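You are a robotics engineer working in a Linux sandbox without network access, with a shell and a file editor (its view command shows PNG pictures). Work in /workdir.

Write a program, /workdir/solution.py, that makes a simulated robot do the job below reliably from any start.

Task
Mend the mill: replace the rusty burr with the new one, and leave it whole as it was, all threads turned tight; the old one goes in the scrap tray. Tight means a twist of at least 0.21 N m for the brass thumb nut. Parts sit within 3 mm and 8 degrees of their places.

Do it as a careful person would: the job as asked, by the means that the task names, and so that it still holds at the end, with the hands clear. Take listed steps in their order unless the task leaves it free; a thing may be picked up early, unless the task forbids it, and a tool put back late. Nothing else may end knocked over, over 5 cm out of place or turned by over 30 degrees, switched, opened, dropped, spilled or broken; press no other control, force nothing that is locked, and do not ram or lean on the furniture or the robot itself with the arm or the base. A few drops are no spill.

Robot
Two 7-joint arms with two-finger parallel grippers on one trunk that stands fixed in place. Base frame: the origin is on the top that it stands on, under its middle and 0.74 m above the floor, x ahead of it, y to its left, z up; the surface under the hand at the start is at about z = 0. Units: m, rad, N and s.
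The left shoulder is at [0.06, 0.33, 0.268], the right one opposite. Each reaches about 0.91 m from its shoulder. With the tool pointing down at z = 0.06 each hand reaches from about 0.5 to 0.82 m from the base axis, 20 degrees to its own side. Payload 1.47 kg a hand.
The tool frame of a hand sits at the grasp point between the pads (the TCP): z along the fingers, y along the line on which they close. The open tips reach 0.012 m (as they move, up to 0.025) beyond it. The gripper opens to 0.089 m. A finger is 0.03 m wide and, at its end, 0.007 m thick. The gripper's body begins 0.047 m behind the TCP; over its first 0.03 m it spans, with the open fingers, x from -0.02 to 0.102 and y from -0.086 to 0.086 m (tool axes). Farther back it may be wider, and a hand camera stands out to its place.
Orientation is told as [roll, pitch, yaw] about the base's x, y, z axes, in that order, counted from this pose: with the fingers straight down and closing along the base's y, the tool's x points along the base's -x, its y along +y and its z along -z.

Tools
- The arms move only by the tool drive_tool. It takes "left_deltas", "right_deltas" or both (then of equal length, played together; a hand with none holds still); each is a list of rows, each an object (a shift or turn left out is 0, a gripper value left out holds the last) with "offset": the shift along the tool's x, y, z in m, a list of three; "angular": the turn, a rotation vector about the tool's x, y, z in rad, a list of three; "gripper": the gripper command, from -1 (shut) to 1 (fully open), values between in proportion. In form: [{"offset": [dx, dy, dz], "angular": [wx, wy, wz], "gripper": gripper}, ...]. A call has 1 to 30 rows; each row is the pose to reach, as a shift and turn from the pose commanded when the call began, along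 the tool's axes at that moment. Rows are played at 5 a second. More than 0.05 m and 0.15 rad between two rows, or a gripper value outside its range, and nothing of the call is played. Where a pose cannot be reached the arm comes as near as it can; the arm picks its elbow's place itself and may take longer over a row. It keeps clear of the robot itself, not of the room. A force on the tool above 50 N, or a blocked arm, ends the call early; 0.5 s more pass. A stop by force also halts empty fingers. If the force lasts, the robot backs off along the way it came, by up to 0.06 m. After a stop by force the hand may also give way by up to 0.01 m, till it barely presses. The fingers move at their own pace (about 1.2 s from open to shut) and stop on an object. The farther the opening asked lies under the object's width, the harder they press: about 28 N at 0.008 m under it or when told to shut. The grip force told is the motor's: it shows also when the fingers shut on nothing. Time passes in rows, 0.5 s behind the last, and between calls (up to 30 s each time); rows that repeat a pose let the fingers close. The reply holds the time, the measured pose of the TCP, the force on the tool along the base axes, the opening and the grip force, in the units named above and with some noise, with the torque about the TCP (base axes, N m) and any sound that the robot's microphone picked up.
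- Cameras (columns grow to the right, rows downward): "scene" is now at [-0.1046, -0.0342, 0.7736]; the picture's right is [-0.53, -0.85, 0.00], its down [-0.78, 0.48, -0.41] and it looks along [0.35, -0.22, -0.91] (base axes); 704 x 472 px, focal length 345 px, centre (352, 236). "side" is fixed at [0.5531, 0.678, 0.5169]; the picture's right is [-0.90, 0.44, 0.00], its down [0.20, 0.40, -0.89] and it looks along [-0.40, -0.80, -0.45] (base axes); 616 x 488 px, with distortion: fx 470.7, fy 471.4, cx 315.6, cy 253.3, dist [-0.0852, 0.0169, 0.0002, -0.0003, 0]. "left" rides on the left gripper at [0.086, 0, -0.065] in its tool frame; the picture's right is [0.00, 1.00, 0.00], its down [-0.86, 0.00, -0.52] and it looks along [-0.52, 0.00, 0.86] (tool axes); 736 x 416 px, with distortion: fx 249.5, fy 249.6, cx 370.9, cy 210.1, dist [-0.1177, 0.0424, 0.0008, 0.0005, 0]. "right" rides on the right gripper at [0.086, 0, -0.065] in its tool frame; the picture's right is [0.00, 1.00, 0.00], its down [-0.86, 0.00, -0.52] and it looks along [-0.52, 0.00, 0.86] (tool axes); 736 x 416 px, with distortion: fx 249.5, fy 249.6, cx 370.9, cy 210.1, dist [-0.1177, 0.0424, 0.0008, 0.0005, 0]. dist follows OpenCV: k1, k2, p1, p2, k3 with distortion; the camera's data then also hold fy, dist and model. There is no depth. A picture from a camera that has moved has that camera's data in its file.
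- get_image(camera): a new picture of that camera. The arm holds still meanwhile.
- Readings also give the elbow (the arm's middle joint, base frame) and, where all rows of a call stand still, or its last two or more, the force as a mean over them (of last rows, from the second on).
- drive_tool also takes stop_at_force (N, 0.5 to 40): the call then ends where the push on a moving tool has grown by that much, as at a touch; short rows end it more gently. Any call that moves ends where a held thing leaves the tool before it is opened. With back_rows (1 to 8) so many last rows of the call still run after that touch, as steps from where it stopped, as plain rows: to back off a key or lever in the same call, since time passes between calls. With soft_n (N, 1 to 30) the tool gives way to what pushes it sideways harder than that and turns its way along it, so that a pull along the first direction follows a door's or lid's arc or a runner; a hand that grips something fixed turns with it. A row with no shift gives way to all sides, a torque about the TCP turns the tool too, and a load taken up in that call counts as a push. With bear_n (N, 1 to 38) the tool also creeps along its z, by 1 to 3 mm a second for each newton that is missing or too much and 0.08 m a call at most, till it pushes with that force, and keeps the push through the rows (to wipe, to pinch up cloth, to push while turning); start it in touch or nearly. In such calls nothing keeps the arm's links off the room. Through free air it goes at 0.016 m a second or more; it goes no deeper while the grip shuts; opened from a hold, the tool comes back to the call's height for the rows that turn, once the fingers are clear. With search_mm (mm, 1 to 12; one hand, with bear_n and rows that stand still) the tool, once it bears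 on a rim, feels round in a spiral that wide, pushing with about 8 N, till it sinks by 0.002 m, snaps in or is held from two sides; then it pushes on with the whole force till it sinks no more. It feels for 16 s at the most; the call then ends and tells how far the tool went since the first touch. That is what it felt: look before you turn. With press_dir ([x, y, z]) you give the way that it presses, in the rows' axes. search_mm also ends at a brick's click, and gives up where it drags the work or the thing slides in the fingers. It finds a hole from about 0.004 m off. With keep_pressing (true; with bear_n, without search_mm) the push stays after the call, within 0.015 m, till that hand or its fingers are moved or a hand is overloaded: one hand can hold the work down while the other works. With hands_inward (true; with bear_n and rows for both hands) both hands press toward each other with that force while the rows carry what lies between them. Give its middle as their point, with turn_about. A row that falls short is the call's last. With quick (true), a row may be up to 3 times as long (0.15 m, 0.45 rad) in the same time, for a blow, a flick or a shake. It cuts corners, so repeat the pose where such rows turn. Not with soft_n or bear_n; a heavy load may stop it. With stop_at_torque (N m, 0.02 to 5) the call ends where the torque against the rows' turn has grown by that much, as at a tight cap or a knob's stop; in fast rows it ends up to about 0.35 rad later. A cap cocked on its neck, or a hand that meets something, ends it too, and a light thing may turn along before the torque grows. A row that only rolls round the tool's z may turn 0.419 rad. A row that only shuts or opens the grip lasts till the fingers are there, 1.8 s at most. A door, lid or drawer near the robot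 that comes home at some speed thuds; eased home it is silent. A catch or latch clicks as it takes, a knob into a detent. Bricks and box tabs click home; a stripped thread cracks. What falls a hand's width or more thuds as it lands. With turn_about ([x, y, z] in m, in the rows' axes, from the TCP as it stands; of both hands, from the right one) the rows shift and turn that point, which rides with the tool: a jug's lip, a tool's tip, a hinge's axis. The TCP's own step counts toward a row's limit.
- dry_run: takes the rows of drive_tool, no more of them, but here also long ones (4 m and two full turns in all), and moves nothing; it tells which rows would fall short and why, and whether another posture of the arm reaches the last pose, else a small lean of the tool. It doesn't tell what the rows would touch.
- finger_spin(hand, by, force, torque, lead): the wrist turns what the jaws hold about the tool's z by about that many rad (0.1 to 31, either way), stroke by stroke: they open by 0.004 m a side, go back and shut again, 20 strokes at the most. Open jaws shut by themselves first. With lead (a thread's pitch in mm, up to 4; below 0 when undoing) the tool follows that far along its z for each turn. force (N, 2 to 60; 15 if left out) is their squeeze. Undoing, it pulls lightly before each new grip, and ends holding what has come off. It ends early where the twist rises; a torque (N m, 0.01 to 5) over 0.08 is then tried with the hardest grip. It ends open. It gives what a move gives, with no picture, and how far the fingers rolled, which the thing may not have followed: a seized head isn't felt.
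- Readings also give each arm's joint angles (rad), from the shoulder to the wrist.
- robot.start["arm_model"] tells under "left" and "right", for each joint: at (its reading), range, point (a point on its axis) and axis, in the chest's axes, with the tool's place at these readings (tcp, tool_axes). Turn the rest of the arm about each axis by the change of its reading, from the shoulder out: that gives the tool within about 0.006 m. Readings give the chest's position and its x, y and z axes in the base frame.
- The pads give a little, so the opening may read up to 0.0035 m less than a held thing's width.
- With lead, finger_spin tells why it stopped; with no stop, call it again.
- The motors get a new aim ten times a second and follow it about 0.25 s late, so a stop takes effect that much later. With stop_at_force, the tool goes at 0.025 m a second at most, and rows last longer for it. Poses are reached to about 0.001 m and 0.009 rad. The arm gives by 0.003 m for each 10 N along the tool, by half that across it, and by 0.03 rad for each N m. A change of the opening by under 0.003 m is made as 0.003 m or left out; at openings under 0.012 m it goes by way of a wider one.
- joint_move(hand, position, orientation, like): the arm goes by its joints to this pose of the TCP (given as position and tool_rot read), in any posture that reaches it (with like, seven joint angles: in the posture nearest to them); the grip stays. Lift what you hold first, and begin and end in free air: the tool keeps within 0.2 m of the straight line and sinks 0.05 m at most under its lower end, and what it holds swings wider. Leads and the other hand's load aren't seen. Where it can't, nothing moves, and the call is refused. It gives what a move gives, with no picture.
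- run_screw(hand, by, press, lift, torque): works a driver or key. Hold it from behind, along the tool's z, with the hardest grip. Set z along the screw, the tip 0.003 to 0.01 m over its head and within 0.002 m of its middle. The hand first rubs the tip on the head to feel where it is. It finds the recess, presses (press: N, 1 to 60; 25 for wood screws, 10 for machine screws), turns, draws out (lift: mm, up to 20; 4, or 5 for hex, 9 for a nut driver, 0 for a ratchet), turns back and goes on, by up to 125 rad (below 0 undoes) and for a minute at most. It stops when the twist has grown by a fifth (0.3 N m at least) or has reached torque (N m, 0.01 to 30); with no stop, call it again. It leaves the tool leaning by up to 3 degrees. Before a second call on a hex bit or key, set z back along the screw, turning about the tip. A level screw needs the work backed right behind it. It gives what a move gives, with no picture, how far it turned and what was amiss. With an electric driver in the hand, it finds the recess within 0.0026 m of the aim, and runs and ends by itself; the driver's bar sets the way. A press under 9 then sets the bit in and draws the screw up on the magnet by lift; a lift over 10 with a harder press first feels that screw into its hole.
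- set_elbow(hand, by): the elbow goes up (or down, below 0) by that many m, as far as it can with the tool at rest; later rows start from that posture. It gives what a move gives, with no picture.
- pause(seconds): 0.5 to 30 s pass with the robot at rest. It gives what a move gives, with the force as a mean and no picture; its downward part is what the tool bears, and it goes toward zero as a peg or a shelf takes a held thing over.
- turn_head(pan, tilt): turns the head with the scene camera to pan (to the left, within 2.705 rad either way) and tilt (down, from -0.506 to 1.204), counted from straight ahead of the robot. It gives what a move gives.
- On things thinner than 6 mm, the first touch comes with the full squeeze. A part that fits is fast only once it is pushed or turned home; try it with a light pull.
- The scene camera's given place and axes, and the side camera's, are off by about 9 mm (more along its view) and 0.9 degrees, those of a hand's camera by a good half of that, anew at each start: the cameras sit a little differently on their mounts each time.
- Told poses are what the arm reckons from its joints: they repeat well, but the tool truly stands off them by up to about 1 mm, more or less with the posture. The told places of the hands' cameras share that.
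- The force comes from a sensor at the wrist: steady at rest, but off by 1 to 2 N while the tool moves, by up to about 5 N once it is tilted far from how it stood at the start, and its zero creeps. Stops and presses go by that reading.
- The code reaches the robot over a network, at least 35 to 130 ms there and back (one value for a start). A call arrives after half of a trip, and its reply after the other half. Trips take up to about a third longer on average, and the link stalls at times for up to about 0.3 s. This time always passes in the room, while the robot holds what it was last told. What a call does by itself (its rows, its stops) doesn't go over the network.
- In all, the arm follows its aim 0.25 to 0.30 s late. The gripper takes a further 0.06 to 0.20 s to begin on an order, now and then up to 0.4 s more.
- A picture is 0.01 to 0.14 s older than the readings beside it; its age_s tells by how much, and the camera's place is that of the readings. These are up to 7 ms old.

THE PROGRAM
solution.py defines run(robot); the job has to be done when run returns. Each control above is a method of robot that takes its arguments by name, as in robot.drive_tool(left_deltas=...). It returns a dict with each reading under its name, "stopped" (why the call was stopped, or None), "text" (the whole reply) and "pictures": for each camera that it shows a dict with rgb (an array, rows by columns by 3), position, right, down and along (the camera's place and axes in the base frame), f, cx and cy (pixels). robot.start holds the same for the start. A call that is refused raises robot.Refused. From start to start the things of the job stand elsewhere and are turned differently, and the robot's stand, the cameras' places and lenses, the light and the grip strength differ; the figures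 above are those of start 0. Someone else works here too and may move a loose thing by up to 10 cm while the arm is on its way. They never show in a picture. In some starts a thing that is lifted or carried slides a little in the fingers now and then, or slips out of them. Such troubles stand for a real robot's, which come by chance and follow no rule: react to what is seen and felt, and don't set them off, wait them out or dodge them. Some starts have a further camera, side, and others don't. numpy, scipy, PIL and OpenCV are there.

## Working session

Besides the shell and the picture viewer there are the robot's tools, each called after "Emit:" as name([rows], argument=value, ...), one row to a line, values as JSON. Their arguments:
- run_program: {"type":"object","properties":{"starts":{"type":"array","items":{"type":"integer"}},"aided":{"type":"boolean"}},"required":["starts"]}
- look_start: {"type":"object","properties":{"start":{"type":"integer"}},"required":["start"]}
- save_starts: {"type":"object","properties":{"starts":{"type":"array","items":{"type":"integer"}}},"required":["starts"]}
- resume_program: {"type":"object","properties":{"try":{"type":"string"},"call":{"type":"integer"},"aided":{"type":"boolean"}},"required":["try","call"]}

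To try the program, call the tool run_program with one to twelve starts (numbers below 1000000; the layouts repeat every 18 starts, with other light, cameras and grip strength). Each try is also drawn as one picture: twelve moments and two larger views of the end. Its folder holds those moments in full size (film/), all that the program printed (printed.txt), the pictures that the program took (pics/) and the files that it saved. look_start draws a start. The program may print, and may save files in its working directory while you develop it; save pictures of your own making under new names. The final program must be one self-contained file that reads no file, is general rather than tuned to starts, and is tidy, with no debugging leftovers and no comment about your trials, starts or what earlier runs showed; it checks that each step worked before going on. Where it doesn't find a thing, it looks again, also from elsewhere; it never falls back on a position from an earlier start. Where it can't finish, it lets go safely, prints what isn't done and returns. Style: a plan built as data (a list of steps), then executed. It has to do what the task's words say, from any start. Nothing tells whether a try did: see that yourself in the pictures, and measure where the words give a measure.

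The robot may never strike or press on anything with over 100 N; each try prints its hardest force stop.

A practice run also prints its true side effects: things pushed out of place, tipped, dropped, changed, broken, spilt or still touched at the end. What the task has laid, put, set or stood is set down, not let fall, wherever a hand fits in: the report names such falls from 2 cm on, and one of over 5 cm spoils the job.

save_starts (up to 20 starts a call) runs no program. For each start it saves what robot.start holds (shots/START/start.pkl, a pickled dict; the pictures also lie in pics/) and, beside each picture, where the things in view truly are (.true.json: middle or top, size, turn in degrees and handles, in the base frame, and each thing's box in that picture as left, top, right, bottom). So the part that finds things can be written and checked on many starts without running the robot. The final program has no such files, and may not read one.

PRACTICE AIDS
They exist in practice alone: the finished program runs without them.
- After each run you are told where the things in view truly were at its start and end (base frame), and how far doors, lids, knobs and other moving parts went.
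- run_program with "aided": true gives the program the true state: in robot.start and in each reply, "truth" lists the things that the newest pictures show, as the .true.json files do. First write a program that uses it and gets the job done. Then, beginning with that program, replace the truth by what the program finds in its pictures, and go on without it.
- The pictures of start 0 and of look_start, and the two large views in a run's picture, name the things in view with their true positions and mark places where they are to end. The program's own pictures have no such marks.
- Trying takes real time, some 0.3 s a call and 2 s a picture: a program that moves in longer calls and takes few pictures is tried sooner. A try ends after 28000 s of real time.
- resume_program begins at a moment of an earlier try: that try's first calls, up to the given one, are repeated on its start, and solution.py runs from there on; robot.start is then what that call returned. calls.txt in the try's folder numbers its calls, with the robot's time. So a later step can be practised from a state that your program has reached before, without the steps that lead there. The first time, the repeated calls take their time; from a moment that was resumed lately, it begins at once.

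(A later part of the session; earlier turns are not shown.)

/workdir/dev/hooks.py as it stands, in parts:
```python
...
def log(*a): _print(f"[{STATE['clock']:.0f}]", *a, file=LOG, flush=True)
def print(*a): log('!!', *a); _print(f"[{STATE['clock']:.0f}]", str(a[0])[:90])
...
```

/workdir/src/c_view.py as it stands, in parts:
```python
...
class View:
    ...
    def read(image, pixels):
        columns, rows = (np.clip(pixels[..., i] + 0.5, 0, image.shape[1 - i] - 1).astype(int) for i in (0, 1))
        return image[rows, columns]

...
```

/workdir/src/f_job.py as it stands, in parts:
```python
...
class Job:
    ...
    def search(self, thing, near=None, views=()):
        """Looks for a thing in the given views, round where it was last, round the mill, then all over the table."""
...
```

```bash
cd /workdir; grep -v "views_from\|is_caught\| dry " runs/034_start256/log.txt | awk '/^\[16[0-9]\]/{f=1} f' | cut -c1-150 | grep -v "set_jaws" | head -175
```

```text
[161]   #71 roll/14 p(135.8,-148.6,189.2) tw2.69 ln(-0.00,-0.00) F(-0.3,-1.1,3.0) Tz-0.01 w28.9 q3=-0.2 
[164]   #73 touch/4 p(136.1,-149.4,221.4) tw2.69 ln(-0.00,-0.00) F(-0.1,0.1,-0.2) Tz0.0 w28.9 q3=-0.2 
[164]   #74 pic 9 set_down
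[164]     track thumb nut (135,-150,195) y-42 t0 err(0.5,0.0,1.3,0.0,0.3) credit 0.86 0.1s
[164]     track thumb nut (136,-150,195) y-40 t0 err(0.7,0.2,1.0,0.0,0.0) credit 0.87 0.0s
[169]   #76 go/23 p(246.1,-163.4,229.0) tw1.16 ln(0.00,0.00) F(0.0,0.3,0.1) Tz-0.01 w0.0 q3=-0.0 S 17: the held thing left the tool; the commanded pos
[169] !! setback: the part slipped in the fingers
[178]     recognise thumb nut (131,-369,18) y11 t176 err(1.1,0.7,0.3,0.0,-4.0) credit 0.71 2.1s
[190]     recognise thumb nut (132,-371,18) y9 t172 err(0.9,-0.5,0.5,0.0,-8.3) credit 0.71 2.0s
[190] == lay_aside crank
[198]   #99 go/18 p(135.6,-148.8,286.4) tw1.25 ln(-0.00,0.00) F(-0.1,0.2,0.5) Tz0.01 w50.0 q3=0.1 
[198]   #100 pic 16 confirm
[198]     track mill (136,-148,0) y-40 t0 err(1.0,0.5,0.0,-0.5,0.0) credit 0.63 0.2s
[198]     track crank (136,-148,141) y-40 t6 err(-0.1,0.9,0.4,-0.3,-0.4) credit 0.69 0.1s
[202]   #101 touch/16 p(135.4,-149.4,206.5) tw1.26 ln(-0.00,0.00) F(-0.1,0.2,0.7) Tz0.01 w50.0 q3=0.2 
[202]   #102 pic 17 confirm
[202]     track mill (136,-149,0) y-41 t0 err(0.7,0.0,0.0,-0.5,0.0) credit 0.62 0.2s
[202]     track crank (135,-148,141) y-40 t6 err(-0.3,0.5,0.3,-0.4,-0.4) credit 0.55 0.2s
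[205]   #103 touch/9 p(135.7,-149.2,166.6) tw1.26 ln(-0.00,0.01) F(0.0,0.1,0.6) Tz0.01 w50.0 q3=0.2 
[208]   #105 touch/8 p(136.0,-149.2,202.0) tw1.26 ln(0.00,0.00) F(0.1,0.3,-0.7) Tz0.0 w33.2 q3=0.2 
[208]   #106 pic 18 set_down
[208]     track crank (137,-150,175) y-40 t5 err(1.8,-0.1,-0.7,-0.2,-0.7) credit 0.52 0.2s
[212]   #108 go/12 p(333.7,-177.8,52.4) tw0.99 ln(-0.08,0.05) F(0.2,0.1,-0.6) Tz0.01 w33.2 q3=0.1 
[215]   #109 touch/14 p(333.3,-177.6,26.6) tw0.99 ln(-0.08,0.05) F(0.3,0.1,0.4) Tz0.01 w33.2 q3=0.1 S 11: the force on the tool changed by as much as 
[218]   #111 release/7 p(333.7,-170.5,146.7) tw0.97 ln(-0.08,0.06) F(0.1,0.1,0.5) Tz0.0 w50.8 q3=0.1 
[218]   #112 pic 19 confirm
[218]     track crank (333,-180,0) y-94 t0 err(1.4,0.9,0.1,0.2,0.0) credit 0.76 0.2s
[218] == scrap rusty burr
[222]   #115 go/8 p(136.6,-149.8,271.1) tw-0.05 ln(0.00,-0.00) F(0.1,0.1,0.6) Tz0.01 w40.8 q3=0.3 
[222]   #116 pic 20 confirm
[222]     track mill (136,-149,0) y-40 t0 err(1.2,0.2,0.0,-0.5,0.0) credit 0.65 0.2s
[222]     track rusty burr (136,-149,96) y-44 t0 err(0.7,1.3,1.4,-3.5,0.0) credit 0.33 0.1s
[226]   #117 touch/16 p(136.7,-149.6,191.3) tw-0.05 ln(0.01,-0.00) F(0.1,0.0,0.6) Tz0.0 w40.8 q3=0.4 
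[226]   #118 pic 21 confirm
[226]     track mill (136,-149,0) y-40 t0 err(0.9,0.1,0.0,-0.4,0.0) credit 0.69 0.2s
[226]     track rusty burr (136,-149,96) y-3 t0 err(0.6,1.5,1.9,-22.5,0.0) credit 0.22 0.1s
[229]   #119 touch/9 p(136.2,-149.5,150.8) tw-0.05 ln(0.01,-0.00) F(0.3,-0.2,0.6) Tz0.01 w40.8 q3=0.5 
[233]   #121 touch/17 p(136.4,-149.4,197.0) tw-0.05 ln(0.01,-0.00) F(-0.1,0.1,0.9) Tz0.0 w0.0 q3=0.4 S 10: the held thing left the tool; the commanded
[233] !! setback: the part slipped in the fingers
[237]   #124 touch/4 p(136.1,-149.6,216.6) tw-0.05 ln(0.01,-0.00) F(-0.1,0.0,0.3) Tz0.0 w50.0 q3=0.4 
[243]     recognise rusty burr (138,-149,100) y2 t3 err(1.1,0.1,5.5,-10.0,3.4) credit 0.25 13.5s
[243]     recognise rusty burr (171,-89,101) y19 t91 err(45.3,33.3,-22.9,6.8,91.4) credit 0.09 12.3s
[243]     recognise rusty burr (138,-150,99) y5 t3 err(1.4,0.2,4.1,-7.4,3.4) credit 0.29 12.0s
[279]     recognise rusty burr (137,-150,100) y-6 t4 err(0.8,-0.1,5.3,-17.6,3.7) credit 0.27 10.5s
[295]     recognise rusty burr (137,-150,100) y6 t4 err(0.2,-0.7,5.0,-6.0,4.5) credit 0.22 13.8s
[314]     recognise rusty burr (135,-150,94) y41 t2 err(0.1,0.5,-0.3,29.2,2.1) credit 0.13 11.2s
[314]     recognise rusty burr (137,-150,101) y27 t4 err(0.4,0.6,6.7,14.9,4.4) credit 0.24 12.9s
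[314]     recognise rusty burr (201,-147,-2) y18 t38 err(62.7,19.0,-102.6,5.8,38.0) credit 0.02 3.1s
[350]     recognise rusty burr (137,-150,100) y-4 t4 err(0.5,0.3,5.5,-15.8,4.1) credit 0.26 11.7s
[367]     recognise rusty burr (137,-150,100) y4 t3 err(1.2,0.3,5.2,-8.3,3.0) credit 0.29 14.4s
[384]   #179 go/8 p(184.6,-34.9,380.7) tw-0.00 ln(-0.00,-0.00) F(0.0,0.0,0.6) Tz0.0 w50.0 q3=0.5 
[386]   #180 straighten/0 p(184.7,-35.3,379.8) tw-0.00 ln(0.00,0.00) F(0.1,0.0,0.6) Tz0.01 w50.0 q3=0.0 
[394]     recognise rusty burr (200,-143,5) y32 t18 err(70.7,-0.6,-90.8,20.3,18.4) credit 0.05 2.8s
[394]     recognise rusty burr (174,-172,112) y-2 t163 err(46.3,-27.8,-38.0,-14.3,162.5) credit 0.11 7.9s
[394]     recognise rusty burr (232,-175,82) y-58 t89 err(71.6,-39.4,-40.0,-9.6,88.8) credit 0.18 8.1s
[423]     recognise rusty burr (225,-168,77) y-103 t103 err(65.9,-33.1,-53.0,4.7,103.3) credit 0.11 13.9s
[443]     recognise rusty burr (197,-127,106) y-22 t101 err(53.9,-5.4,-22.0,25.8,100.5) credit 0.12 9.3s
[454]   #208 go/8 p(261.7,-81.7,380.1) tw-0.00 ln(-0.00,0.00) F(0.0,0.1,0.7) Tz0.01 w50.0 q3=-0.2 
[456]   #209 straighten/0 p(262.0,-81.4,379.9) tw-0.00 ln(-0.00,0.00) F(0.2,0.1,0.7) Tz0.01 w50.0 q3=0.0 
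[478]     recognise rusty burr (155,-159,116) y21 t67 err(-4.3,-0.1,4.5,9.4,66.8) credit 0.23 6.8s
[478]     recognise rusty burr (177,-173,157) y100 t142 err(24.8,-21.1,11.6,27.6,141.6) credit 0.37 10.3s
[478]     recognise rusty burr (183,-177,163) y83 t142 err(31.1,-23.8,17.7,11.0,142.4) credit 0.34 11.1s
[516]     recognise rusty burr (135,-149,94) y11 t1 err(0.6,0.3,-0.4,-1.0,1.0) credit 0.17 13.9s
[536]     recognise rusty burr (137,-150,101) y17 t6 err(4.5,0.3,6.2,4.6,5.7) credit 0.25 11.3s
[551]   #246 go/9 p(135.6,-148.8,275.6) tw-0.06 ln(-0.00,-0.00) F(-0.1,0.0,0.5) Tz0.0 w41.3 q3=0.3 
[551]   #247 pic 60 confirm
[551]     track mill (136,-148,0) y-40 t0 err(1.1,0.7,0.0,-0.4,0.0) credit 0.65 0.2s
[551]     track rusty burr (136,-149,94) y14 t0 err(0.8,0.4,-0.5,1.9,0.0) credit 0.30 0.1s
[556]   #248 touch/18 p(136.2,-148.7,190.7) tw-0.06 ln(-0.00,-0.00) F(0.1,-0.1,0.5) Tz0.01 w41.3 q3=0.4 
[556]   #249 pic 61 confirm
[556]     track mill (136,-149,0) y-40 t0 err(0.9,-0.0,0.0,-0.4,0.0) credit 0.71 0.2s
[556]     track rusty burr (136,-148,95) y11 t0 err(0.7,0.6,0.5,-1.2,0.0) credit 0.27 0.1s
[558]   #250 touch/9 p(135.9,-148.7,149.8) tw-0.06 ln(-0.00,-0.00) F(0.0,0.0,0.5) Tz0.01 w41.3 q3=0.5 
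[564]   #252 touch/17 p(136.3,-149.4,231.0) tw-0.06 ln(-0.00,-0.00) F(0.0,0.1,-1.6) Tz0.01 w21.9 q3=0.4 
[568]   #253 go/17 p(311.2,-476.1,120.2) tw0.00 ln(-0.00,0.00) F(0.3,0.2,-1.4) Tz0.01 w21.9 q3=-0.1 
[568]   #254 pic 62 confirm
[568]     track scrap tray (311,-474,0) y174 t0 err(2.0,-0.3,-0.5,-0.9,0.0) credit 0.50 0.2s
[568]   #255 pic 63 set_down
[568]     track rusty burr (310,-475,64) y-82 t1 err(0.3,-0.6,-0.5,-0.3,0.6) credit 0.51 0.2s
[568]     track rusty burr (310,-475,64) y-83 t0 err(0.3,-0.5,-0.6,-0.6,0.3) credit 0.51 0.1s
[570]   #257 go/3 p(311.6,-474.9,85.5) tw-0.00 ln(0.00,0.00) F(0.3,0.2,-1.5) Tz0.0 w21.9 q3=-0.1 
[573]   #258 touch/14 p(311.6,-474.8,60.1) tw-0.00 ln(0.00,0.00) F(0.1,0.0,-1.4) Tz0.01 w21.9 q3=-0.1 S 11: the force on the tool changed by as much a
[576]   #260 release/7 p(311.6,-474.5,180.7) tw-0.00 ln(0.00,0.00) F(0.4,0.1,0.4) Tz0.01 w40.0 q3=-0.1 
[576]   #261 pic 64 confirm
[576]     track rusty burr (312,-475,4) y-82 t0 err(0.5,-1.0,-0.5,0.3,0.0) credit 0.50 0.2s
[576] == seat_burr new burr
[579]   #264 go/5 p(365.6,-373.0,175.7) tw0.12 ln(-0.00,-0.01) F(0.1,0.1,0.4) Tz0.01 w40.0 q3=0.0 
[579]   #265 pic 65 confirm
[579]     track new burr (365,-373,0) y13 t0 err(0.8,-0.2,-0.5,-3.5,0.0) credit 0.68 0.2s
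[583]   #266 touch/17 p(364.6,-373.0,95.6) tw0.12 ln(-0.00,-0.00) F(0.1,-0.1,0.5) Tz0.01 w40.0 q3=0.0 
[583]   #267 pic 66 confirm
[583]     track new burr (365,-373,0) y15 t0 err(0.9,-0.4,-0.5,-1.0,0.0) credit 0.71 0.2s
[586]   #268 touch/9 p(364.7,-373.4,55.8) tw0.12 ln(-0.00,-0.01) F(0.2,0.0,0.5) Tz0.01 w40.0 q3=0.0 
[589]   #270 touch/6 p(364.8,-373.2,85.8) tw0.12 ln(-0.00,-0.01) F(0.1,0.0,-1.4) Tz0.01 w22.7 q3=0.0 
[593]   #271 go/16 p(134.2,-149.1,230.5) tw-0.08 ln(-0.01,-0.00) F(0.0,-0.2,-1.4) Tz0.01 w22.4 q3=0.4 
[593]   #272 pic 67 hover
[593]     track new burr (135,-150,175) y87 t1 err(0.3,0.3,0.1,0.7,-0.4) credit 0.56 0.2s
[593]     track new burr (134,-150,175) y87 t0 err(0.2,0.2,0.2,0.6,-0.6) credit 0.55 0.1s
[593]     track mill (136,-149,0) y-40 t0 err(0.8,0.3,0.0,-0.4,0.0) credit 0.68 0.1s
[594]   #273 line/1 p(136.8,-147.5,233.2) tw-0.19 ln(-0.01,-0.00) F(-0.1,0.1,-1.6) Tz0.01 w22.4 q3=0.4 
[595]   #274 line/1 p(136.1,-148.3,232.8) tw-0.19 ln(-0.01,-0.00) F(0.1,0.1,-1.5) Tz0.01 w22.4 q3=0.4 
[597]   #275 touch/30 p(135.9,-148.4,219.6) tw-0.19 ln(-0.01,-0.00) F(-0.1,0.2,-1.5) Tz0.02 w22.4 q3=0.4 S 7: the force on the tool changed by as much
[620]   #276 lower/3 p(136.3,-149.1,155.4) tw-0.19 ln(-0.00,0.00) F(-5.8,0.4,3.6) Tz0.01 w21.9 q3=0.5 
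[621]   #277 touch/4 p(136.1,-149.3,155.4) tw-0.19 ln(-0.00,0.00) F(-2.1,1.0,-1.5) Tz0.02 w21.9 q3=0.5 S 2: the force on the tool changed by as much a
[627]   #278 lower/3 p(135.4,-149.5,155.4) tw-0.20 ln(-0.01,-0.01) F(0.3,1.2,-1.8) Tz0.02 w21.9 q3=0.5 S 3: it sank and bears again, or is held from t
[628]   #279 touch/4 p(135.5,-149.4,155.6) tw-0.20 ln(-0.01,-0.01) F(-0.1,0.1,-1.7) Tz0.01 w21.9 q3=0.5 S 2: the force on the tool changed by as much 
[628] !! setback: the new burr does not go down
[631]   #280 touch/11 p(135.3,-149.7,205.2) tw-0.20 ln(-0.01,-0.01) F(-0.1,0.4,-1.7) Tz0.01 w21.9 q3=0.4 
[631]   #281 pic 68 set_down
[631]     track new burr (135,-151,144) y78 t1 err(0.1,-0.5,0.3,-0.1,0.6) credit 0.52 0.1s
[631]     track new burr (135,-150,144) y78 t0 err(0.2,-0.3,0.1,-0.2,0.4) credit 0.50 0.1s
[635]   #283 go/13 p(229.4,40.6,86.8) tw-0.00 ln(-0.00,-0.01) F(0.0,0.1,-1.4) Tz0.02 w21.9 q3=0.7 
[638]   #284 touch/14 p(229.3,40.7,63.7) tw-0.00 ln(-0.00,-0.01) F(0.0,0.1,-1.7) Tz0.01 w21.9 q3=0.7 S 10: the force on the tool changed by as much as
[641]   #286 release/8 p(229.0,40.2,183.5) tw-0.00 ln(-0.00,-0.01) F(-0.1,0.1,0.2) Tz0.01 w40.0 q3=0.7 
[641]   #287 pic 69 confirm
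[641]     track new burr (229,41,0) y90 t0 err(0.5,0.7,-0.5,1.6,0.0) credit 0.65 0.1s
[643]   #290 go/2 p(229.8,40.9,175.7) tw-0.10 ln(0.00,0.00) F(-0.1,0.0,0.2) Tz0.02 w40.0 q3=0.7 
[643]   #291 pic 70 confirm
[643]     track new burr (230,41,0) y87 t0 err(0.5,0.7,-0.5,-0.9,0.0) credit 0.70 0.1s
[648]   #292 touch/17 p(229.6,41.1,96.1) tw-0.10 ln(0.00,0.00) F(-0.3,0.0,0.4) Tz0.02 w40.0 q3=0.7 
[648]   #293 pic 71 confirm
[648]     track new burr (229,40,0) y88 t0 err(0.1,0.4,-0.5,0.4,0.0) credit 0.62 0.2s
[650]   #294 touch/9 p(229.2,40.9,55.9) tw-0.10 ln(0.00,0.00) F(0.0,0.1,0.5) Tz0.02 w40.0 q3=0.7 
[653]   #296 touch/6 p(229.3,40.4,86.4) tw-0.10 ln(0.00,-0.00) F(-0.2,0.1,-1.6) Tz0.01 w22.7 q3=0.7 
[656]   #297 go/12 p(136.8,-148.0,232.7) tw-0.28 ln(0.01,-0.00) F(-0.1,0.0,-1.5) Tz0.01 w22.4 q3=0.4 
[656]   #298 pic 72 hover
[656]     track new burr (136,-148,177) y72 t0 err(0.5,-0.2,0.4,-0.6,0.2) credit 0.53 0.1s
[656]     track new burr (136,-148,177) y72 t0 err(0.5,-0.2,0.4,-1.3,0.2) credit 0.53 0.1s
[656]     track mill (136,-149,0) y-40 t0 err(1.1,0.1,0.0,-0.5,0.0) credit 0.65 0.1s
[658]   #299 line/1 p(137.3,-148.6,232.8) tw-0.14 ln(0.01,0.00) F(0.1,0.2,-1.4) Tz0.01 w22.4 q3=0.3 
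[658]   #300 line/1 p(135.6,-148.9,232.6) tw-0.15 ln(0.01,0.00) F(0.0,0.0,-1.6) Tz0.01 w22.4 q3=0.3 
[665]   #301 touch/30 p(135.6,-148.7,150.0) tw-0.15 ln(0.01,0.00) F(-0.1,-0.2,-1.5) Tz0.01 w22.4 q3=0.4 S 30: the force on the tool changed by as much
[669]   #303 release/8 p(135.6,-149.4,269.9) tw-0.14 ln(0.01,0.00) F(-0.2,-0.1,0.2) Tz0.01 w40.0 q3=0.3 
[670]   #304 line/2 p(135.7,-149.1,199.7) tw-0.14 ln(0.01,0.00) F(0.0,-0.2,0.1) Tz0.01 w40.0 q3=0.4 
[670]   #305 pic 73 confirm
[670]     track mill (136,-149,0) y-40 t0 err(0.8,0.2,0.0,-0.4,0.0) credit 0.70 0.2s
[670]     track new burr (136,-148,95) y81 t0 err(0.5,0.8,0.4,0.3,0.0) credit 0.43 0.1s
[670] == seat_crank
[674]   #308 go/10 p(333.4,-180.8,146.7) tw1.01 ln(-0.00,-0.00) F(0.1,0.1,0.2) Tz0.01 w50.8 q3=-0.0 
[674]   #309 pic 74 confirm
[674]     track crank (333,-180,0) y-94 t0 err(1.4,1.1,0.1,0.1,0.0) credit 0.74 0.2s
[679]   #310 touch/17 p(333.1,-180.8,67.3) tw1.00 ln(-0.00,-0.00) F(0.0,0.1,0.4) Tz0.01 w50.8 q3=-0.0 
[679]   #311 pic 75 confirm
[679]     track crank (333,-180,0) y-94 t0 err(1.1,0.9,0.1,0.1,0.0) credit 0.67 0.2s
[681]   #312 touch/9 p(332.9,-180.6,27.6) tw1.00 ln(-0.00,-0.01) F(0.0,0.1,0.3) Tz0.01 w50.8 q3=-0.0 
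[685]   #314 touch/6 p(332.9,-180.6,57.6) tw1.01 ln(0.00,-0.00) F(0.2,0.3,-0.7) Tz0.01 w33.2 q3=-0.0 
[688]   #315 go/13 p(136.2,-149.5,204.6) tw1.30 ln(-0.00,-0.00) F(-0.1,0.0,-0.7) Tz0.01 w33.2 q3=0.1 
[688]   #316 pic 76 hover
[688]     track crank (137,-150,175) y-39 t1 err(1.4,0.2,-0.9,0.1,0.9) credit 0.49 0.2s
[688]     track crank (136,-150,176) y-39 t0 err(1.0,0.5,-0.7,0.1,0.1) credit 0.47 0.1s
[688]     track mill (136,-149,-0) y-41 t0 err(0.9,0.1,0.0,-0.5,0.0) credit 0.65 0.1s
[689]   #317 line/1 p(135.6,-148.7,205.0) tw1.29 ln(-0.00,-0.00) F(0.2,0.0,-0.7) Tz0.01 w33.2 q3=0.1 
[693]   #318 touch/15 p(135.5,-148.9,167.6) tw1.29 ln(-0.00,-0.00) F(0.1,-0.2,0.9) Tz0.01 w33.2 q3=0.2 S 15: the force on the tool changed by as much 
[697]   #319 seat_crank/17 p(135.8,-149.1,167.6) tw1.27 ln(0.00,-0.01) F(0.0,0.3,0.6) Tz0.01 w33.2 q3=0.2 
[700]   #321 release/7 p(135.4,-149.9,287.8) tw1.27 ln(0.00,-0.01) F(0.0,0.1,0.2) Tz0.0 w50.8 q3=0.1 
[700]   #322 pic 77 confirm
[700]     track mill (136,-149,-0) y-41 t0 err(0.7,0.1,0.0,-0.5,0.0) credit 0.64 0.2s
[700]     track crank (136,-149,139) y-41 t4 err(0.6,0.7,-0.4,0.4,-1.5) credit 0.65 0.1s
[700] == start_nut
[710]   #363 go/11 p(182.8,-34.8,380.6) tw-0.00 ln(-0.00,0.00) F(-0.1,0.0,0.1) Tz0.01 w50.8 q3=0.4 
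[711]   #364 straighten/0 p(183.0,-34.7,380.0) tw0.00 ln(-0.00,-0.00) F(-0.2,0.1,0.3) Tz0.01 w50.8 q3=0.0 
[711] !! setback: the arm cannot get there
[722]     recognise thumb nut (132,-371,16) y-10 t169 err(0.2,0.0,-1.1,0.0,-10.5) credit 0.51 2.0s
[733]     recognise thumb nut (132,-370,18) y-137 t172 err(0.6,-0.1,0.2,0.0,-7.8) credit 0.69 1.4s
[741]   #424 go/8 p(338.6,-488.0,380.5) tw-0.00 ln(-0.00,0.00) F(-0.3,0.2,0.2) Tz0.01 w68.9 q3=-0.7 
[743]   #425 straighten/0 p(338.4,-488.2,379.7) tw0.00 ln(-0.00,-0.00) F(-0.2,0.2,0.4) Tz0.02 w68.9 q3=0.0 
[743] !! setback: the arm cannot get there
[751]     recognise thumb nut (132,-371,17) y-1 t168 err(0.6,-0.7,0.2,0.0,-11.8) credit 0.59 1.7s
[762]     recognise thumb nut (133,-372,19) y-0 t173 err(1.9,-1.6,1.8,0.0,-7.3) credit 0.70 1.9s
[770]   #447 go/13 p(174.1,-404.1,136.4) tw-0.07 ln(0.04,0.60) F(0.1,0.2,0.2) Tz0.04 w47.5 q3=0.0 
[770]   #448 pic 90 confirm
[770]     track thumb nut (133,-372,19) y-2 t173 err(1.8,-1.1,1.2,0.0,-7.3) credit 0.70 0.1s
[774]   #449 touch/17 p(148.0,-384.1,88.9) tw-0.10 ln(0.06,0.60) F(0.0,0.4,0.3) Tz0.04 w47.5 q3=0.0 
[774] !! setback: the fingers did not get hold of the thumb nut
[782]     recognise thumb nut (131,-371,17) y-19 t170 err(0.1,-0.6,-0.6,0.0,-9.6) credit 0.58 1.7s
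```

View /workdir/runs/034_start256/film.png

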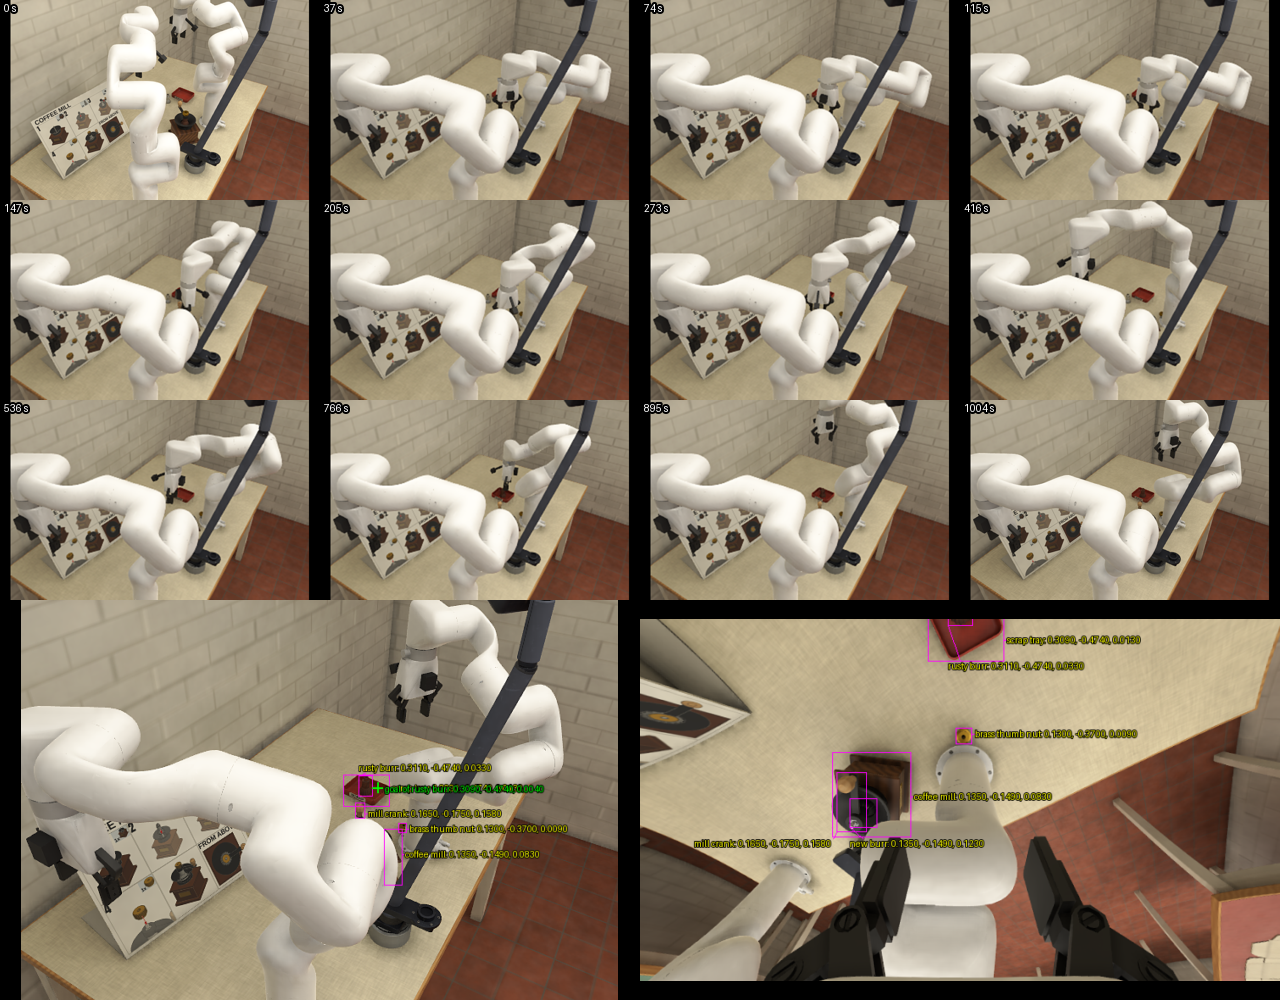

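```bash
cd /workdir; python3 - <<'EOF'
import re,glob,math
for f in sorted(glob.glob('runs/0[23][0-9]_start*/log.txt')):
    run=f.split('/')[1]
    if int(run[:3]) not in (26,29,30,31,34): continue
    L=open(f).read().split('\n'); step=''; inj=False
    for i,l in enumerate(L):
        if '== ' in l: step=l.split('== ')[1]
        if '** accident' in l: inj=True
        if 'setback: the part slipped' in l:
            m=re.search(r'#\d+ (\w+)/(\d+) p\((\S+),(\S+),(\S+)\) tw(\S+).* w([\d.]+)',L[i-1])
            if not m: continue
            nxt=None
            for k in L[i+1:]:
                r=re.search(r'recognise (.*?) \((-?\d+),(-?\d+),(-?\d+)\) y\S+ t(\d+) err\((.*?)\) credit ([\d.]+)',k)
                if r and math.hypot(*map(float,r[6].split(',')[:2]))<12: nxt=r; break
                if '== ' in k: break
            if nxt: print(run,'INJ' if inj else '   ',f'{step[:22]:22s}',m[1],'z',m[5],'w',m[7],'->',nxt[1],'moved %.0f'%math.hypot(int(nxt[2])-float(m[3]),int(nxt[3])-float(m[4])),'z',nxt[4],'tilt',nxt[5])
EOF
echo; grep -v "views_from\|is_caught\| dry " runs/034_start266/log.txt | awk '/== seat_burr/{f=1} f' | cut -c1-150 | head -75;  awk '/== inspect/{f=1} f' runs/034_start263/log.txt | cut -c1-150
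```

```text
026_start215     seat_burr new burr     touch z 86.3 w 16.8 -> new burr moved 2 z -0 tilt 0
026_start215 INJ seat_crank             go z 203.5 w 0.0 -> crank moved 35 z 16 tilt 82
026_start224     lay_aside thumb nut    go z 213.9 w 0.0 -> thumb nut moved 54 z 125 tilt 98
026_start224     start_nut              touch z 61.9 w 0.0 -> thumb nut moved 224 z 13 tilt 91
026_start225     seat_burr new burr     go z 121.4 w 0.0 -> new burr moved 58 z 0 tilt 0
026_start228     seat_burr new burr     go z 207.5 w 0.0 -> new burr moved 89 z 58 tilt 180
026_start229     seat_burr new burr     go z 118.8 w 0.0 -> new burr moved 83 z 20 tilt 100
026_start229     seat_burr new burr     touch z 86.3 w 16.3 -> new burr moved 1 z 0 tilt 0
026_start229     seat_burr new burr     go z 251.7 w 0.0 -> new burr moved 101 z 20 tilt 101
026_start229     seat_burr new burr     go z 90.4 w 0.0 -> new burr moved 61 z 21 tilt 101
026_start229     seat_burr new burr     go z 97.6 w 0.0 -> new burr moved 110 z 24 tilt 104
026_start230     lay_aside thumb nut    touch z 218.8 w 0.0 -> thumb nut moved 0 z 161 tilt 0
026_start230     lay_aside thumb nut    go z 215.3 w 0.0 -> thumb nut moved 1 z 161 tilt 0
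029_start235     seat_crank             go z 92.0 w 0.0 -> crank moved 66 z 18 tilt 81
029_start235     seat_crank             touch z 56.8 w 0.8 -> crank moved 2 z 0 tilt 0
030_start244     lay_aside crank        go z 74.2 w 0.0 -> crank moved 49 z 17 tilt 82
030_start244     start_nut              touch z 57.2 w 0.0 -> thumb nut moved 3 z -0 tilt 7
030_start244     start_nut              touch z 57.2 w 0.0 -> thumb nut moved 2 z 0 tilt 5
030_start246     lay_aside thumb nut    go z 91.3 w 0.0 -> thumb nut moved 181 z 20 tilt 177
030_start246     lay_aside crank        go z 53.1 w 0.0 -> crank moved 17 z 19 tilt 162
030_start246     seat_burr new burr     go z 207.8 w 0.0 -> new burr moved 117 z 2 tilt 1
030_start248     lay_aside thumb nut    go z 93.8 w 0.0 -> thumb nut moved 116 z 16 tilt 91
031_start235     seat_burr new burr     touch z 87.1 w 0.0 -> new burr moved 4 z 1 tilt 0
031_start239     scrap rusty burr       touch z 227.8 w 0.0 -> rusty burr moved 1 z 102 tilt 13
031_start243     seat_burr new burr     go z 121.3 w 0.0 -> new burr moved 66 z 26 tilt 113
031_start243     seat_burr new burr     touch z 63.9 w 0.0 -> new burr moved 68 z 8 tilt 50
031_start253 INJ seat_crank             go z 182.7 w 0.0 -> crank moved 37 z -0 tilt 0
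034_start256     lay_aside thumb nut    go z 229.0 w 0.0 -> thumb nut moved 236 z 18 tilt 176
034_start256     scrap rusty burr       touch z 197.0 w 0.0 -> rusty burr moved 2 z 100 tilt 3
034_start257     start_nut              go z 181.5 w 0.0 -> thumb nut moved 403 z 24 tilt 93
034_start257     start_nut              go z 63.2 w 0.0 -> thumb nut moved 24 z 15 tilt 90
034_start259     lay_aside thumb nut    go z 213.9 w 0.0 -> thumb nut moved 39 z 116 tilt 2
034_start259     scrap rusty burr       go z 140.7 w 0.0 -> rusty burr moved 58 z 20 tilt 100
034_start259     seat_burr new burr     go z 210.1 w 0.0 -> new burr moved 76 z 21 tilt 101
034_start259     seat_burr new burr     go z 75.7 w 15.7 -> new burr moved 3 z -1 tilt 0
034_start264     seat_crank             go z 58.1 w 0.0 -> crank moved 2 z -0 tilt 0
034_start266     seat_burr new burr     go z 182.2 w 0.0 -> new burr moved 47 z 21 tilt 101
034_start266     seat_burr new burr     go z 100.2 w 37.2 -> new burr moved 106 z 21 tilt 101

[258] == seat_burr new burr
[260]   #124 set_jaws/1 p(263.7,-278.7,180.7) tw0.01 ln(0.01,0.01) F(0.2,0.0,0.3) Tz0.0 w41.7 q3=0.1 
[264]   #125 go/19 p(77.3,-167.1,172.6) tw0.38 ln(-0.11,0.27) F(0.6,-0.1,0.8) Tz-0.02 w41.7 q3=0.5 
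[264]   #126 pic 20 confirm
[264]     track new burr (86,-193,0) y29 t0 err(-0.2,-0.2,-0.5,-1.5,0.0) credit 0.69 0.2s
[268]   #127 touch/17 p(84.3,-189.6,95.7) tw0.44 ln(-0.13,0.26) F(0.4,-0.1,0.8) Tz-0.01 w41.7 q3=0.6 
[268]   #128 pic 21 confirm
[268]     track new burr (86,-193,0) y30 t0 err(0.1,0.1,-0.5,-0.3,0.0) credit 0.55 0.2s
[271]   #129 touch/9 p(84.5,-188.9,56.5) tw0.44 ln(-0.13,0.26) F(0.9,-0.3,1.0) Tz-0.03 w41.7 q3=0.5 
[273]   #130 set_jaws/1 p(84.5,-189.0,56.4) tw0.44 ln(-0.13,0.26) F(1.0,-0.2,0.9) Tz-0.03 w22.8 q3=0.5 
[274]   #131 touch/6 p(83.9,-189.0,86.1) tw0.44 ln(-0.12,0.26) F(0.8,-0.2,-1.2) Tz-0.02 w22.8 q3=0.5 
[274]   #132 pic 22 set_down
[274]     track new burr (85,-194,30) y30 t1 err(0.3,-0.8,0.4,1.4,1.0) credit 0.50 0.2s
[274]     track new burr (85,-193,30) y30 t0 err(0.2,-0.3,0.4,0.7,0.1) credit 0.49 0.1s
[278]   #134 go/30 p(166.1,-190.4,182.2) tw0.37 ln(-0.10,0.27) F(0.6,0.1,0.6) Tz-0.01 w0.0 q3=0.2 S 8: the held thing left the tool; the commanded pos
[278] !! setback: the part slipped in the fingers
[278]   #135 set_jaws/1 p(166.1,-190.4,182.0) tw0.37 ln(-0.10,0.27) F(0.4,-0.2,0.8) Tz-0.01 w0.0 q3=0.2 
[280]   #136 set_jaws/1 p(166.1,-190.4,182.0) tw0.37 ln(-0.10,0.27) F(0.4,-0.2,0.8) Tz-0.01 w50.1 q3=0.2 
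[287]     recognise new burr (154,-170,21) y-63 t101 err(1.3,-23.0,1.3,16.6,0.4) credit 0.35 3.8s
[287]     recognise new burr (37,-30,21) y-104 t101 err(-120.8,125.7,1.4,-24.3,0.4) credit 0.23 3.7s
[287]     recognise new burr (98,-25,105) y115 t124 err(-9.6,136.5,74.5,14.7,23.4) credit 0.15 12.8s
[316]     recognise new burr (119,-191,21) y-28 t101 err(-0.8,0.1,1.3,-7.7,0.4) credit 0.54 4.0s
[325]   #156 set_jaws/1 p(177.6,-109.5,217.6) tw0.80 ln(0.00,-0.00) F(0.3,-0.4,0.4) Tz0.01 w74.1 q3=0.1 
[329]   #157 go/15 p(105.1,-133.6,146.5) tw1.42 ln(-0.26,0.24) F(0.7,-0.4,1.1) Tz-0.02 w74.1 q3=0.3 
[329]   #158 pic 29 confirm
[329]     track new burr (118,-191,21) y-28 t101 err(-1.1,-0.1,1.3,-8.2,0.4) credit 0.46 0.2s
[333]   #159 touch/16 p(120.8,-157.2,72.2) tw1.52 ln(-0.28,0.22) F(1.0,-0.3,0.8) Tz-0.02 w74.1 q3=0.3 
[333]   #160 pic 30 confirm
[333]     track new burr (118,-191,21) y-29 t101 err(-1.0,-0.2,1.3,-8.7,0.4) credit 0.45 0.1s
[335]   #161 touch/9 p(120.5,-156.5,52.0) tw1.51 ln(-0.28,0.22) F(0.9,-0.3,0.7) Tz-0.03 w74.1 q3=0.3 S 7: the force on the tool changed by as much as 
[335] !! setback: the fingers did not get hold of the new burr
[336]   #162 set_jaws/1 p(120.5,-158.4,51.8) tw1.52 ln(-0.29,0.22) F(-2.6,-2.5,0.2) Tz0.19 w88.5 q3=0.3 
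[339]   #163 touch/11 p(121.0,-156.7,102.7) tw1.51 ln(-0.28,0.21) F(0.7,-0.3,1.0) Tz-0.01 w88.8 q3=0.3 
[346]     recognise new burr (119,-191,21) y-32 t101 err(-0.8,-0.3,1.4,-11.6,0.4) credit 0.58 4.0s
[359]     recognise new burr (119,-191,19) y-32 t100 err(-0.9,-0.4,0.5,-12.4,-1.2) credit 0.53 4.1s
[367]   #183 set_jaws/1 p(158.2,-100.1,207.2) tw0.80 ln(-0.00,-0.00) F(0.1,-0.3,0.2) Tz0.01 w74.1 q3=0.2 
[370]   #184 go/12 p(114.2,-140.8,148.4) tw1.45 ln(-0.13,0.20) F(0.5,-0.1,1.1) Tz-0.02 w74.1 q3=0.2 
[370]   #185 pic 37 confirm
[370]     track new burr (119,-190,21) y-32 t100 err(-1.5,0.7,2.2,-11.6,-1.2) credit 0.53 0.2s
[374]   #186 touch/16 p(118.9,-157.2,70.2) tw1.52 ln(-0.14,0.19) F(0.5,-0.2,0.9) Tz0.0 w74.1 q3=0.2 
[374]   #187 pic 38 confirm
[374]     track new burr (118,-190,21) y-31 t100 err(-1.9,0.8,2.2,-11.4,-1.2) credit 0.41 0.2s
[377]   #188 touch/9 p(118.9,-156.9,49.4) tw1.52 ln(-0.15,0.18) F(0.8,-0.2,0.8) Tz-0.02 w74.1 q3=0.2 S 7: the force on the tool changed by as much as 
[377] !! setback: the fingers did not get hold of the new burr
[378]   #189 set_jaws/1 p(118.2,-158.1,49.1) tw1.52 ln(-0.15,0.18) F(-2.6,-2.9,1.4) Tz0.16 w88.5 q3=0.2 
[380]   #190 touch/10 p(119.0,-157.4,99.5) tw1.52 ln(-0.14,0.18) F(0.8,-0.3,0.7) Tz-0.01 w88.8 q3=0.2 
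[388]     recognise new burr (119,-191,21) y-32 t101 err(-0.4,-0.5,1.4,-11.7,0.4) credit 0.55 3.6s
[400]     recognise new burr (119,-191,21) y-31 t101 err(-0.5,-0.1,1.4,-11.2,0.4) credit 0.54 3.1s
[407]   #210 set_jaws/1 p(159.2,-99.9,206.7) tw0.80 ln(0.00,0.01) F(0.4,-0.5,0.3) Tz0.01 w41.1 q3=0.2 
[410]   #211 go/10 p(112.0,-145.1,150.3) tw-0.10 ln(-0.25,0.03) F(0.7,-0.5,0.9) Tz0.01 w41.1 q3=0.7 
[410]   #212 pic 45 confirm
[410]     track new burr (119,-191,21) y-32 t101 err(-0.5,-0.9,1.4,-11.6,0.4) credit 0.49 0.2s
[416]   #213 touch/17 p(130.7,-153.9,72.6) tw-0.00 ln(-0.25,0.01) F(0.8,-0.2,0.7) Tz0.01 w41.1 q3=-1.0 
[416]   #214 pic 46 confirm
[416]     track new burr (119,-191,21) y-31 t101 err(-0.3,-0.1,1.4,-11.1,0.4) credit 0.44 0.2s
[418]   #215 touch/9 p(130.5,-153.5,58.4) tw-0.00 ln(-0.25,0.00) F(1.0,-0.5,0.6) Tz0.01 w41.1 q3=-1.1 S 5: the force on the tool changed by as much as
[418] !! setback: the fingers did not get hold of the new burr
[419]   #216 set_jaws/1 p(130.5,-153.6,58.4) tw-0.00 ln(-0.25,0.00) F(0.9,-0.5,0.6) Tz0.01 w59.1 q3=-1.1 
[422]   #217 touch/10 p(130.7,-154.1,108.1) tw-0.00 ln(-0.25,0.00) F(0.9,-0.4,0.3) Tz0.0 w59.1 q3=-0.8 
[429]     recognise new burr (146,-163,21) y-51 t101 err(-4.0,-18.8,1.2,28.5,0.4) credit 0.38 3.7s
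[429]     recognise new burr (119,-191,21) y-31 t101 err(-0.1,-0.8,1.4,-11.3,0.4) credit 0.53 3.1s
[444]     recognise new burr (120,-191,21) y-31 t101 err(0.1,-0.2,1.4,-11.4,0.4) credit 0.53 4.1s
[454]   #237 set_jaws/1 p(159.3,-100.3,176.5) tw-0.80 ln(0.00,0.00) F(0.6,-0.2,0.3) Tz0.0 w74.1 q3=-0.9 
[456]   #238 go/11 p(106.9,-134.1,147.1) tw-1.73 ln(-0.26,0.25) F(1.1,0.0,0.8) Tz-0.04 w74.1 q3=-0.6 
[456]   #239 pic 53 confirm
[456]     track new burr (119,-191,21) y-31 t101 err(-0.2,-0.9,1.4,-11.3,0.4) credit 0.54 0.2s
[461]   #240 touch/17 p(122.2,-157.4,71.6) tw-1.62 ln(-0.28,0.22) F(1.0,-0.2,1.1) Tz-0.03 w74.1 q3=-0.7 
[461]   #241 pic 54 confirm
[461]     track new burr (119,-191,21) y-31 t101 err(-0.2,-0.6,1.4,-11.0,0.4) credit 0.45 0.2s
[463]   #242 touch/9 p(121.2,-157.4,47.7) tw-1.62 ln(-0.28,0.21) F(1.1,-0.4,0.8) Tz-0.03 w74.1 q3=-0.8 S 7: the force on the tool changed by as much a
[463] !! setback: the fingers did not get hold of the new burr
[464]   #243 set_jaws/1 p(121.3,-158.4,47.8) tw-1.61 ln(-0.29,0.22) F(-1.7,-2.7,1.5) Tz0.14 w88.5 q3=-0.8 
[467]   #244 touch/11 p(122.0,-156.9,97.9) tw-1.62 ln(-0.29,0.22) F(1.1,0.0,0.6) Tz-0.06 w88.8 q3=-0.7 
[475]     recognise new burr (147,-162,21) y-56 t101 err(-4.6,-16.5,1.2,24.2,0.4) credit 0.42 3.6s
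[475]     recognise new burr (119,-191,21) y-32 t101 err(-0.2,-0.5,1.4,-11.6,0.4) credit 0.56 3.5s
[532] == inspect
[534]   #251 go/8 p(217.1,78.8,239.6) tw0.01 ln(-0.00,-0.00) F(-0.3,-0.3,0.1) Tz0.01 w50.3 q3=0.6 
[534]   #252 pic 37 confirm
[534]     track mill (217,80,0) y-68 t0 err(0.2,-0.1,-0.0,-0.3,0.0) credit 0.61 0.2s
[534]     track crank (216,80,136) y-71 t1 err(-0.7,0.6,-3.9,-0.6,0.6) credit 0.34 0.1s
[534] !! setback: the crank is not in its place
[536]   #253 set_jaws/1 p(217.2,78.9,240.0) tw0.01 ln(-0.00,-0.00) F(-0.3,-0.2,0.2) Tz0.01 w68.3 q3=0.6 
[537]   #254 go/1 p(217.2,78.9,240.0) tw0.01 ln(-0.00,-0.00) F(-0.3,-0.1,0.1) Tz0.02 w68.3 q3=0.6 
[537]   #255 pic 38 confirm
[537]     track mill (217,80,0) y-68 t0 err(0.2,-0.2,-0.0,-0.2,0.0) credit 0.62 0.2s
[537]     track crank (217,80,138) y-70 t2 err(-0.0,1.7,-0.5,0.0,2.1) credit 0.55 0.1s
[537]   #256 pic 39 confirm
[537]     track mill (217,80,0) y-68 t0 err(0.1,-0.2,-0.0,-0.2,0.0) credit 0.63 0.2s
[537]     track thumb nut (217,79,154) y-8 t0 err(0.1,-0.8,0.4,0.0,0.0) credit 0.69 0.0s
[537] == withdraw
[539]   #257 go/5 p(217.3,78.7,380.1) tw0.01 ln(-0.00,-0.00) F(-0.2,-0.1,0.1) Tz0.01 w68.3 q3=0.6 
[539] !! The mill is mended.
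```

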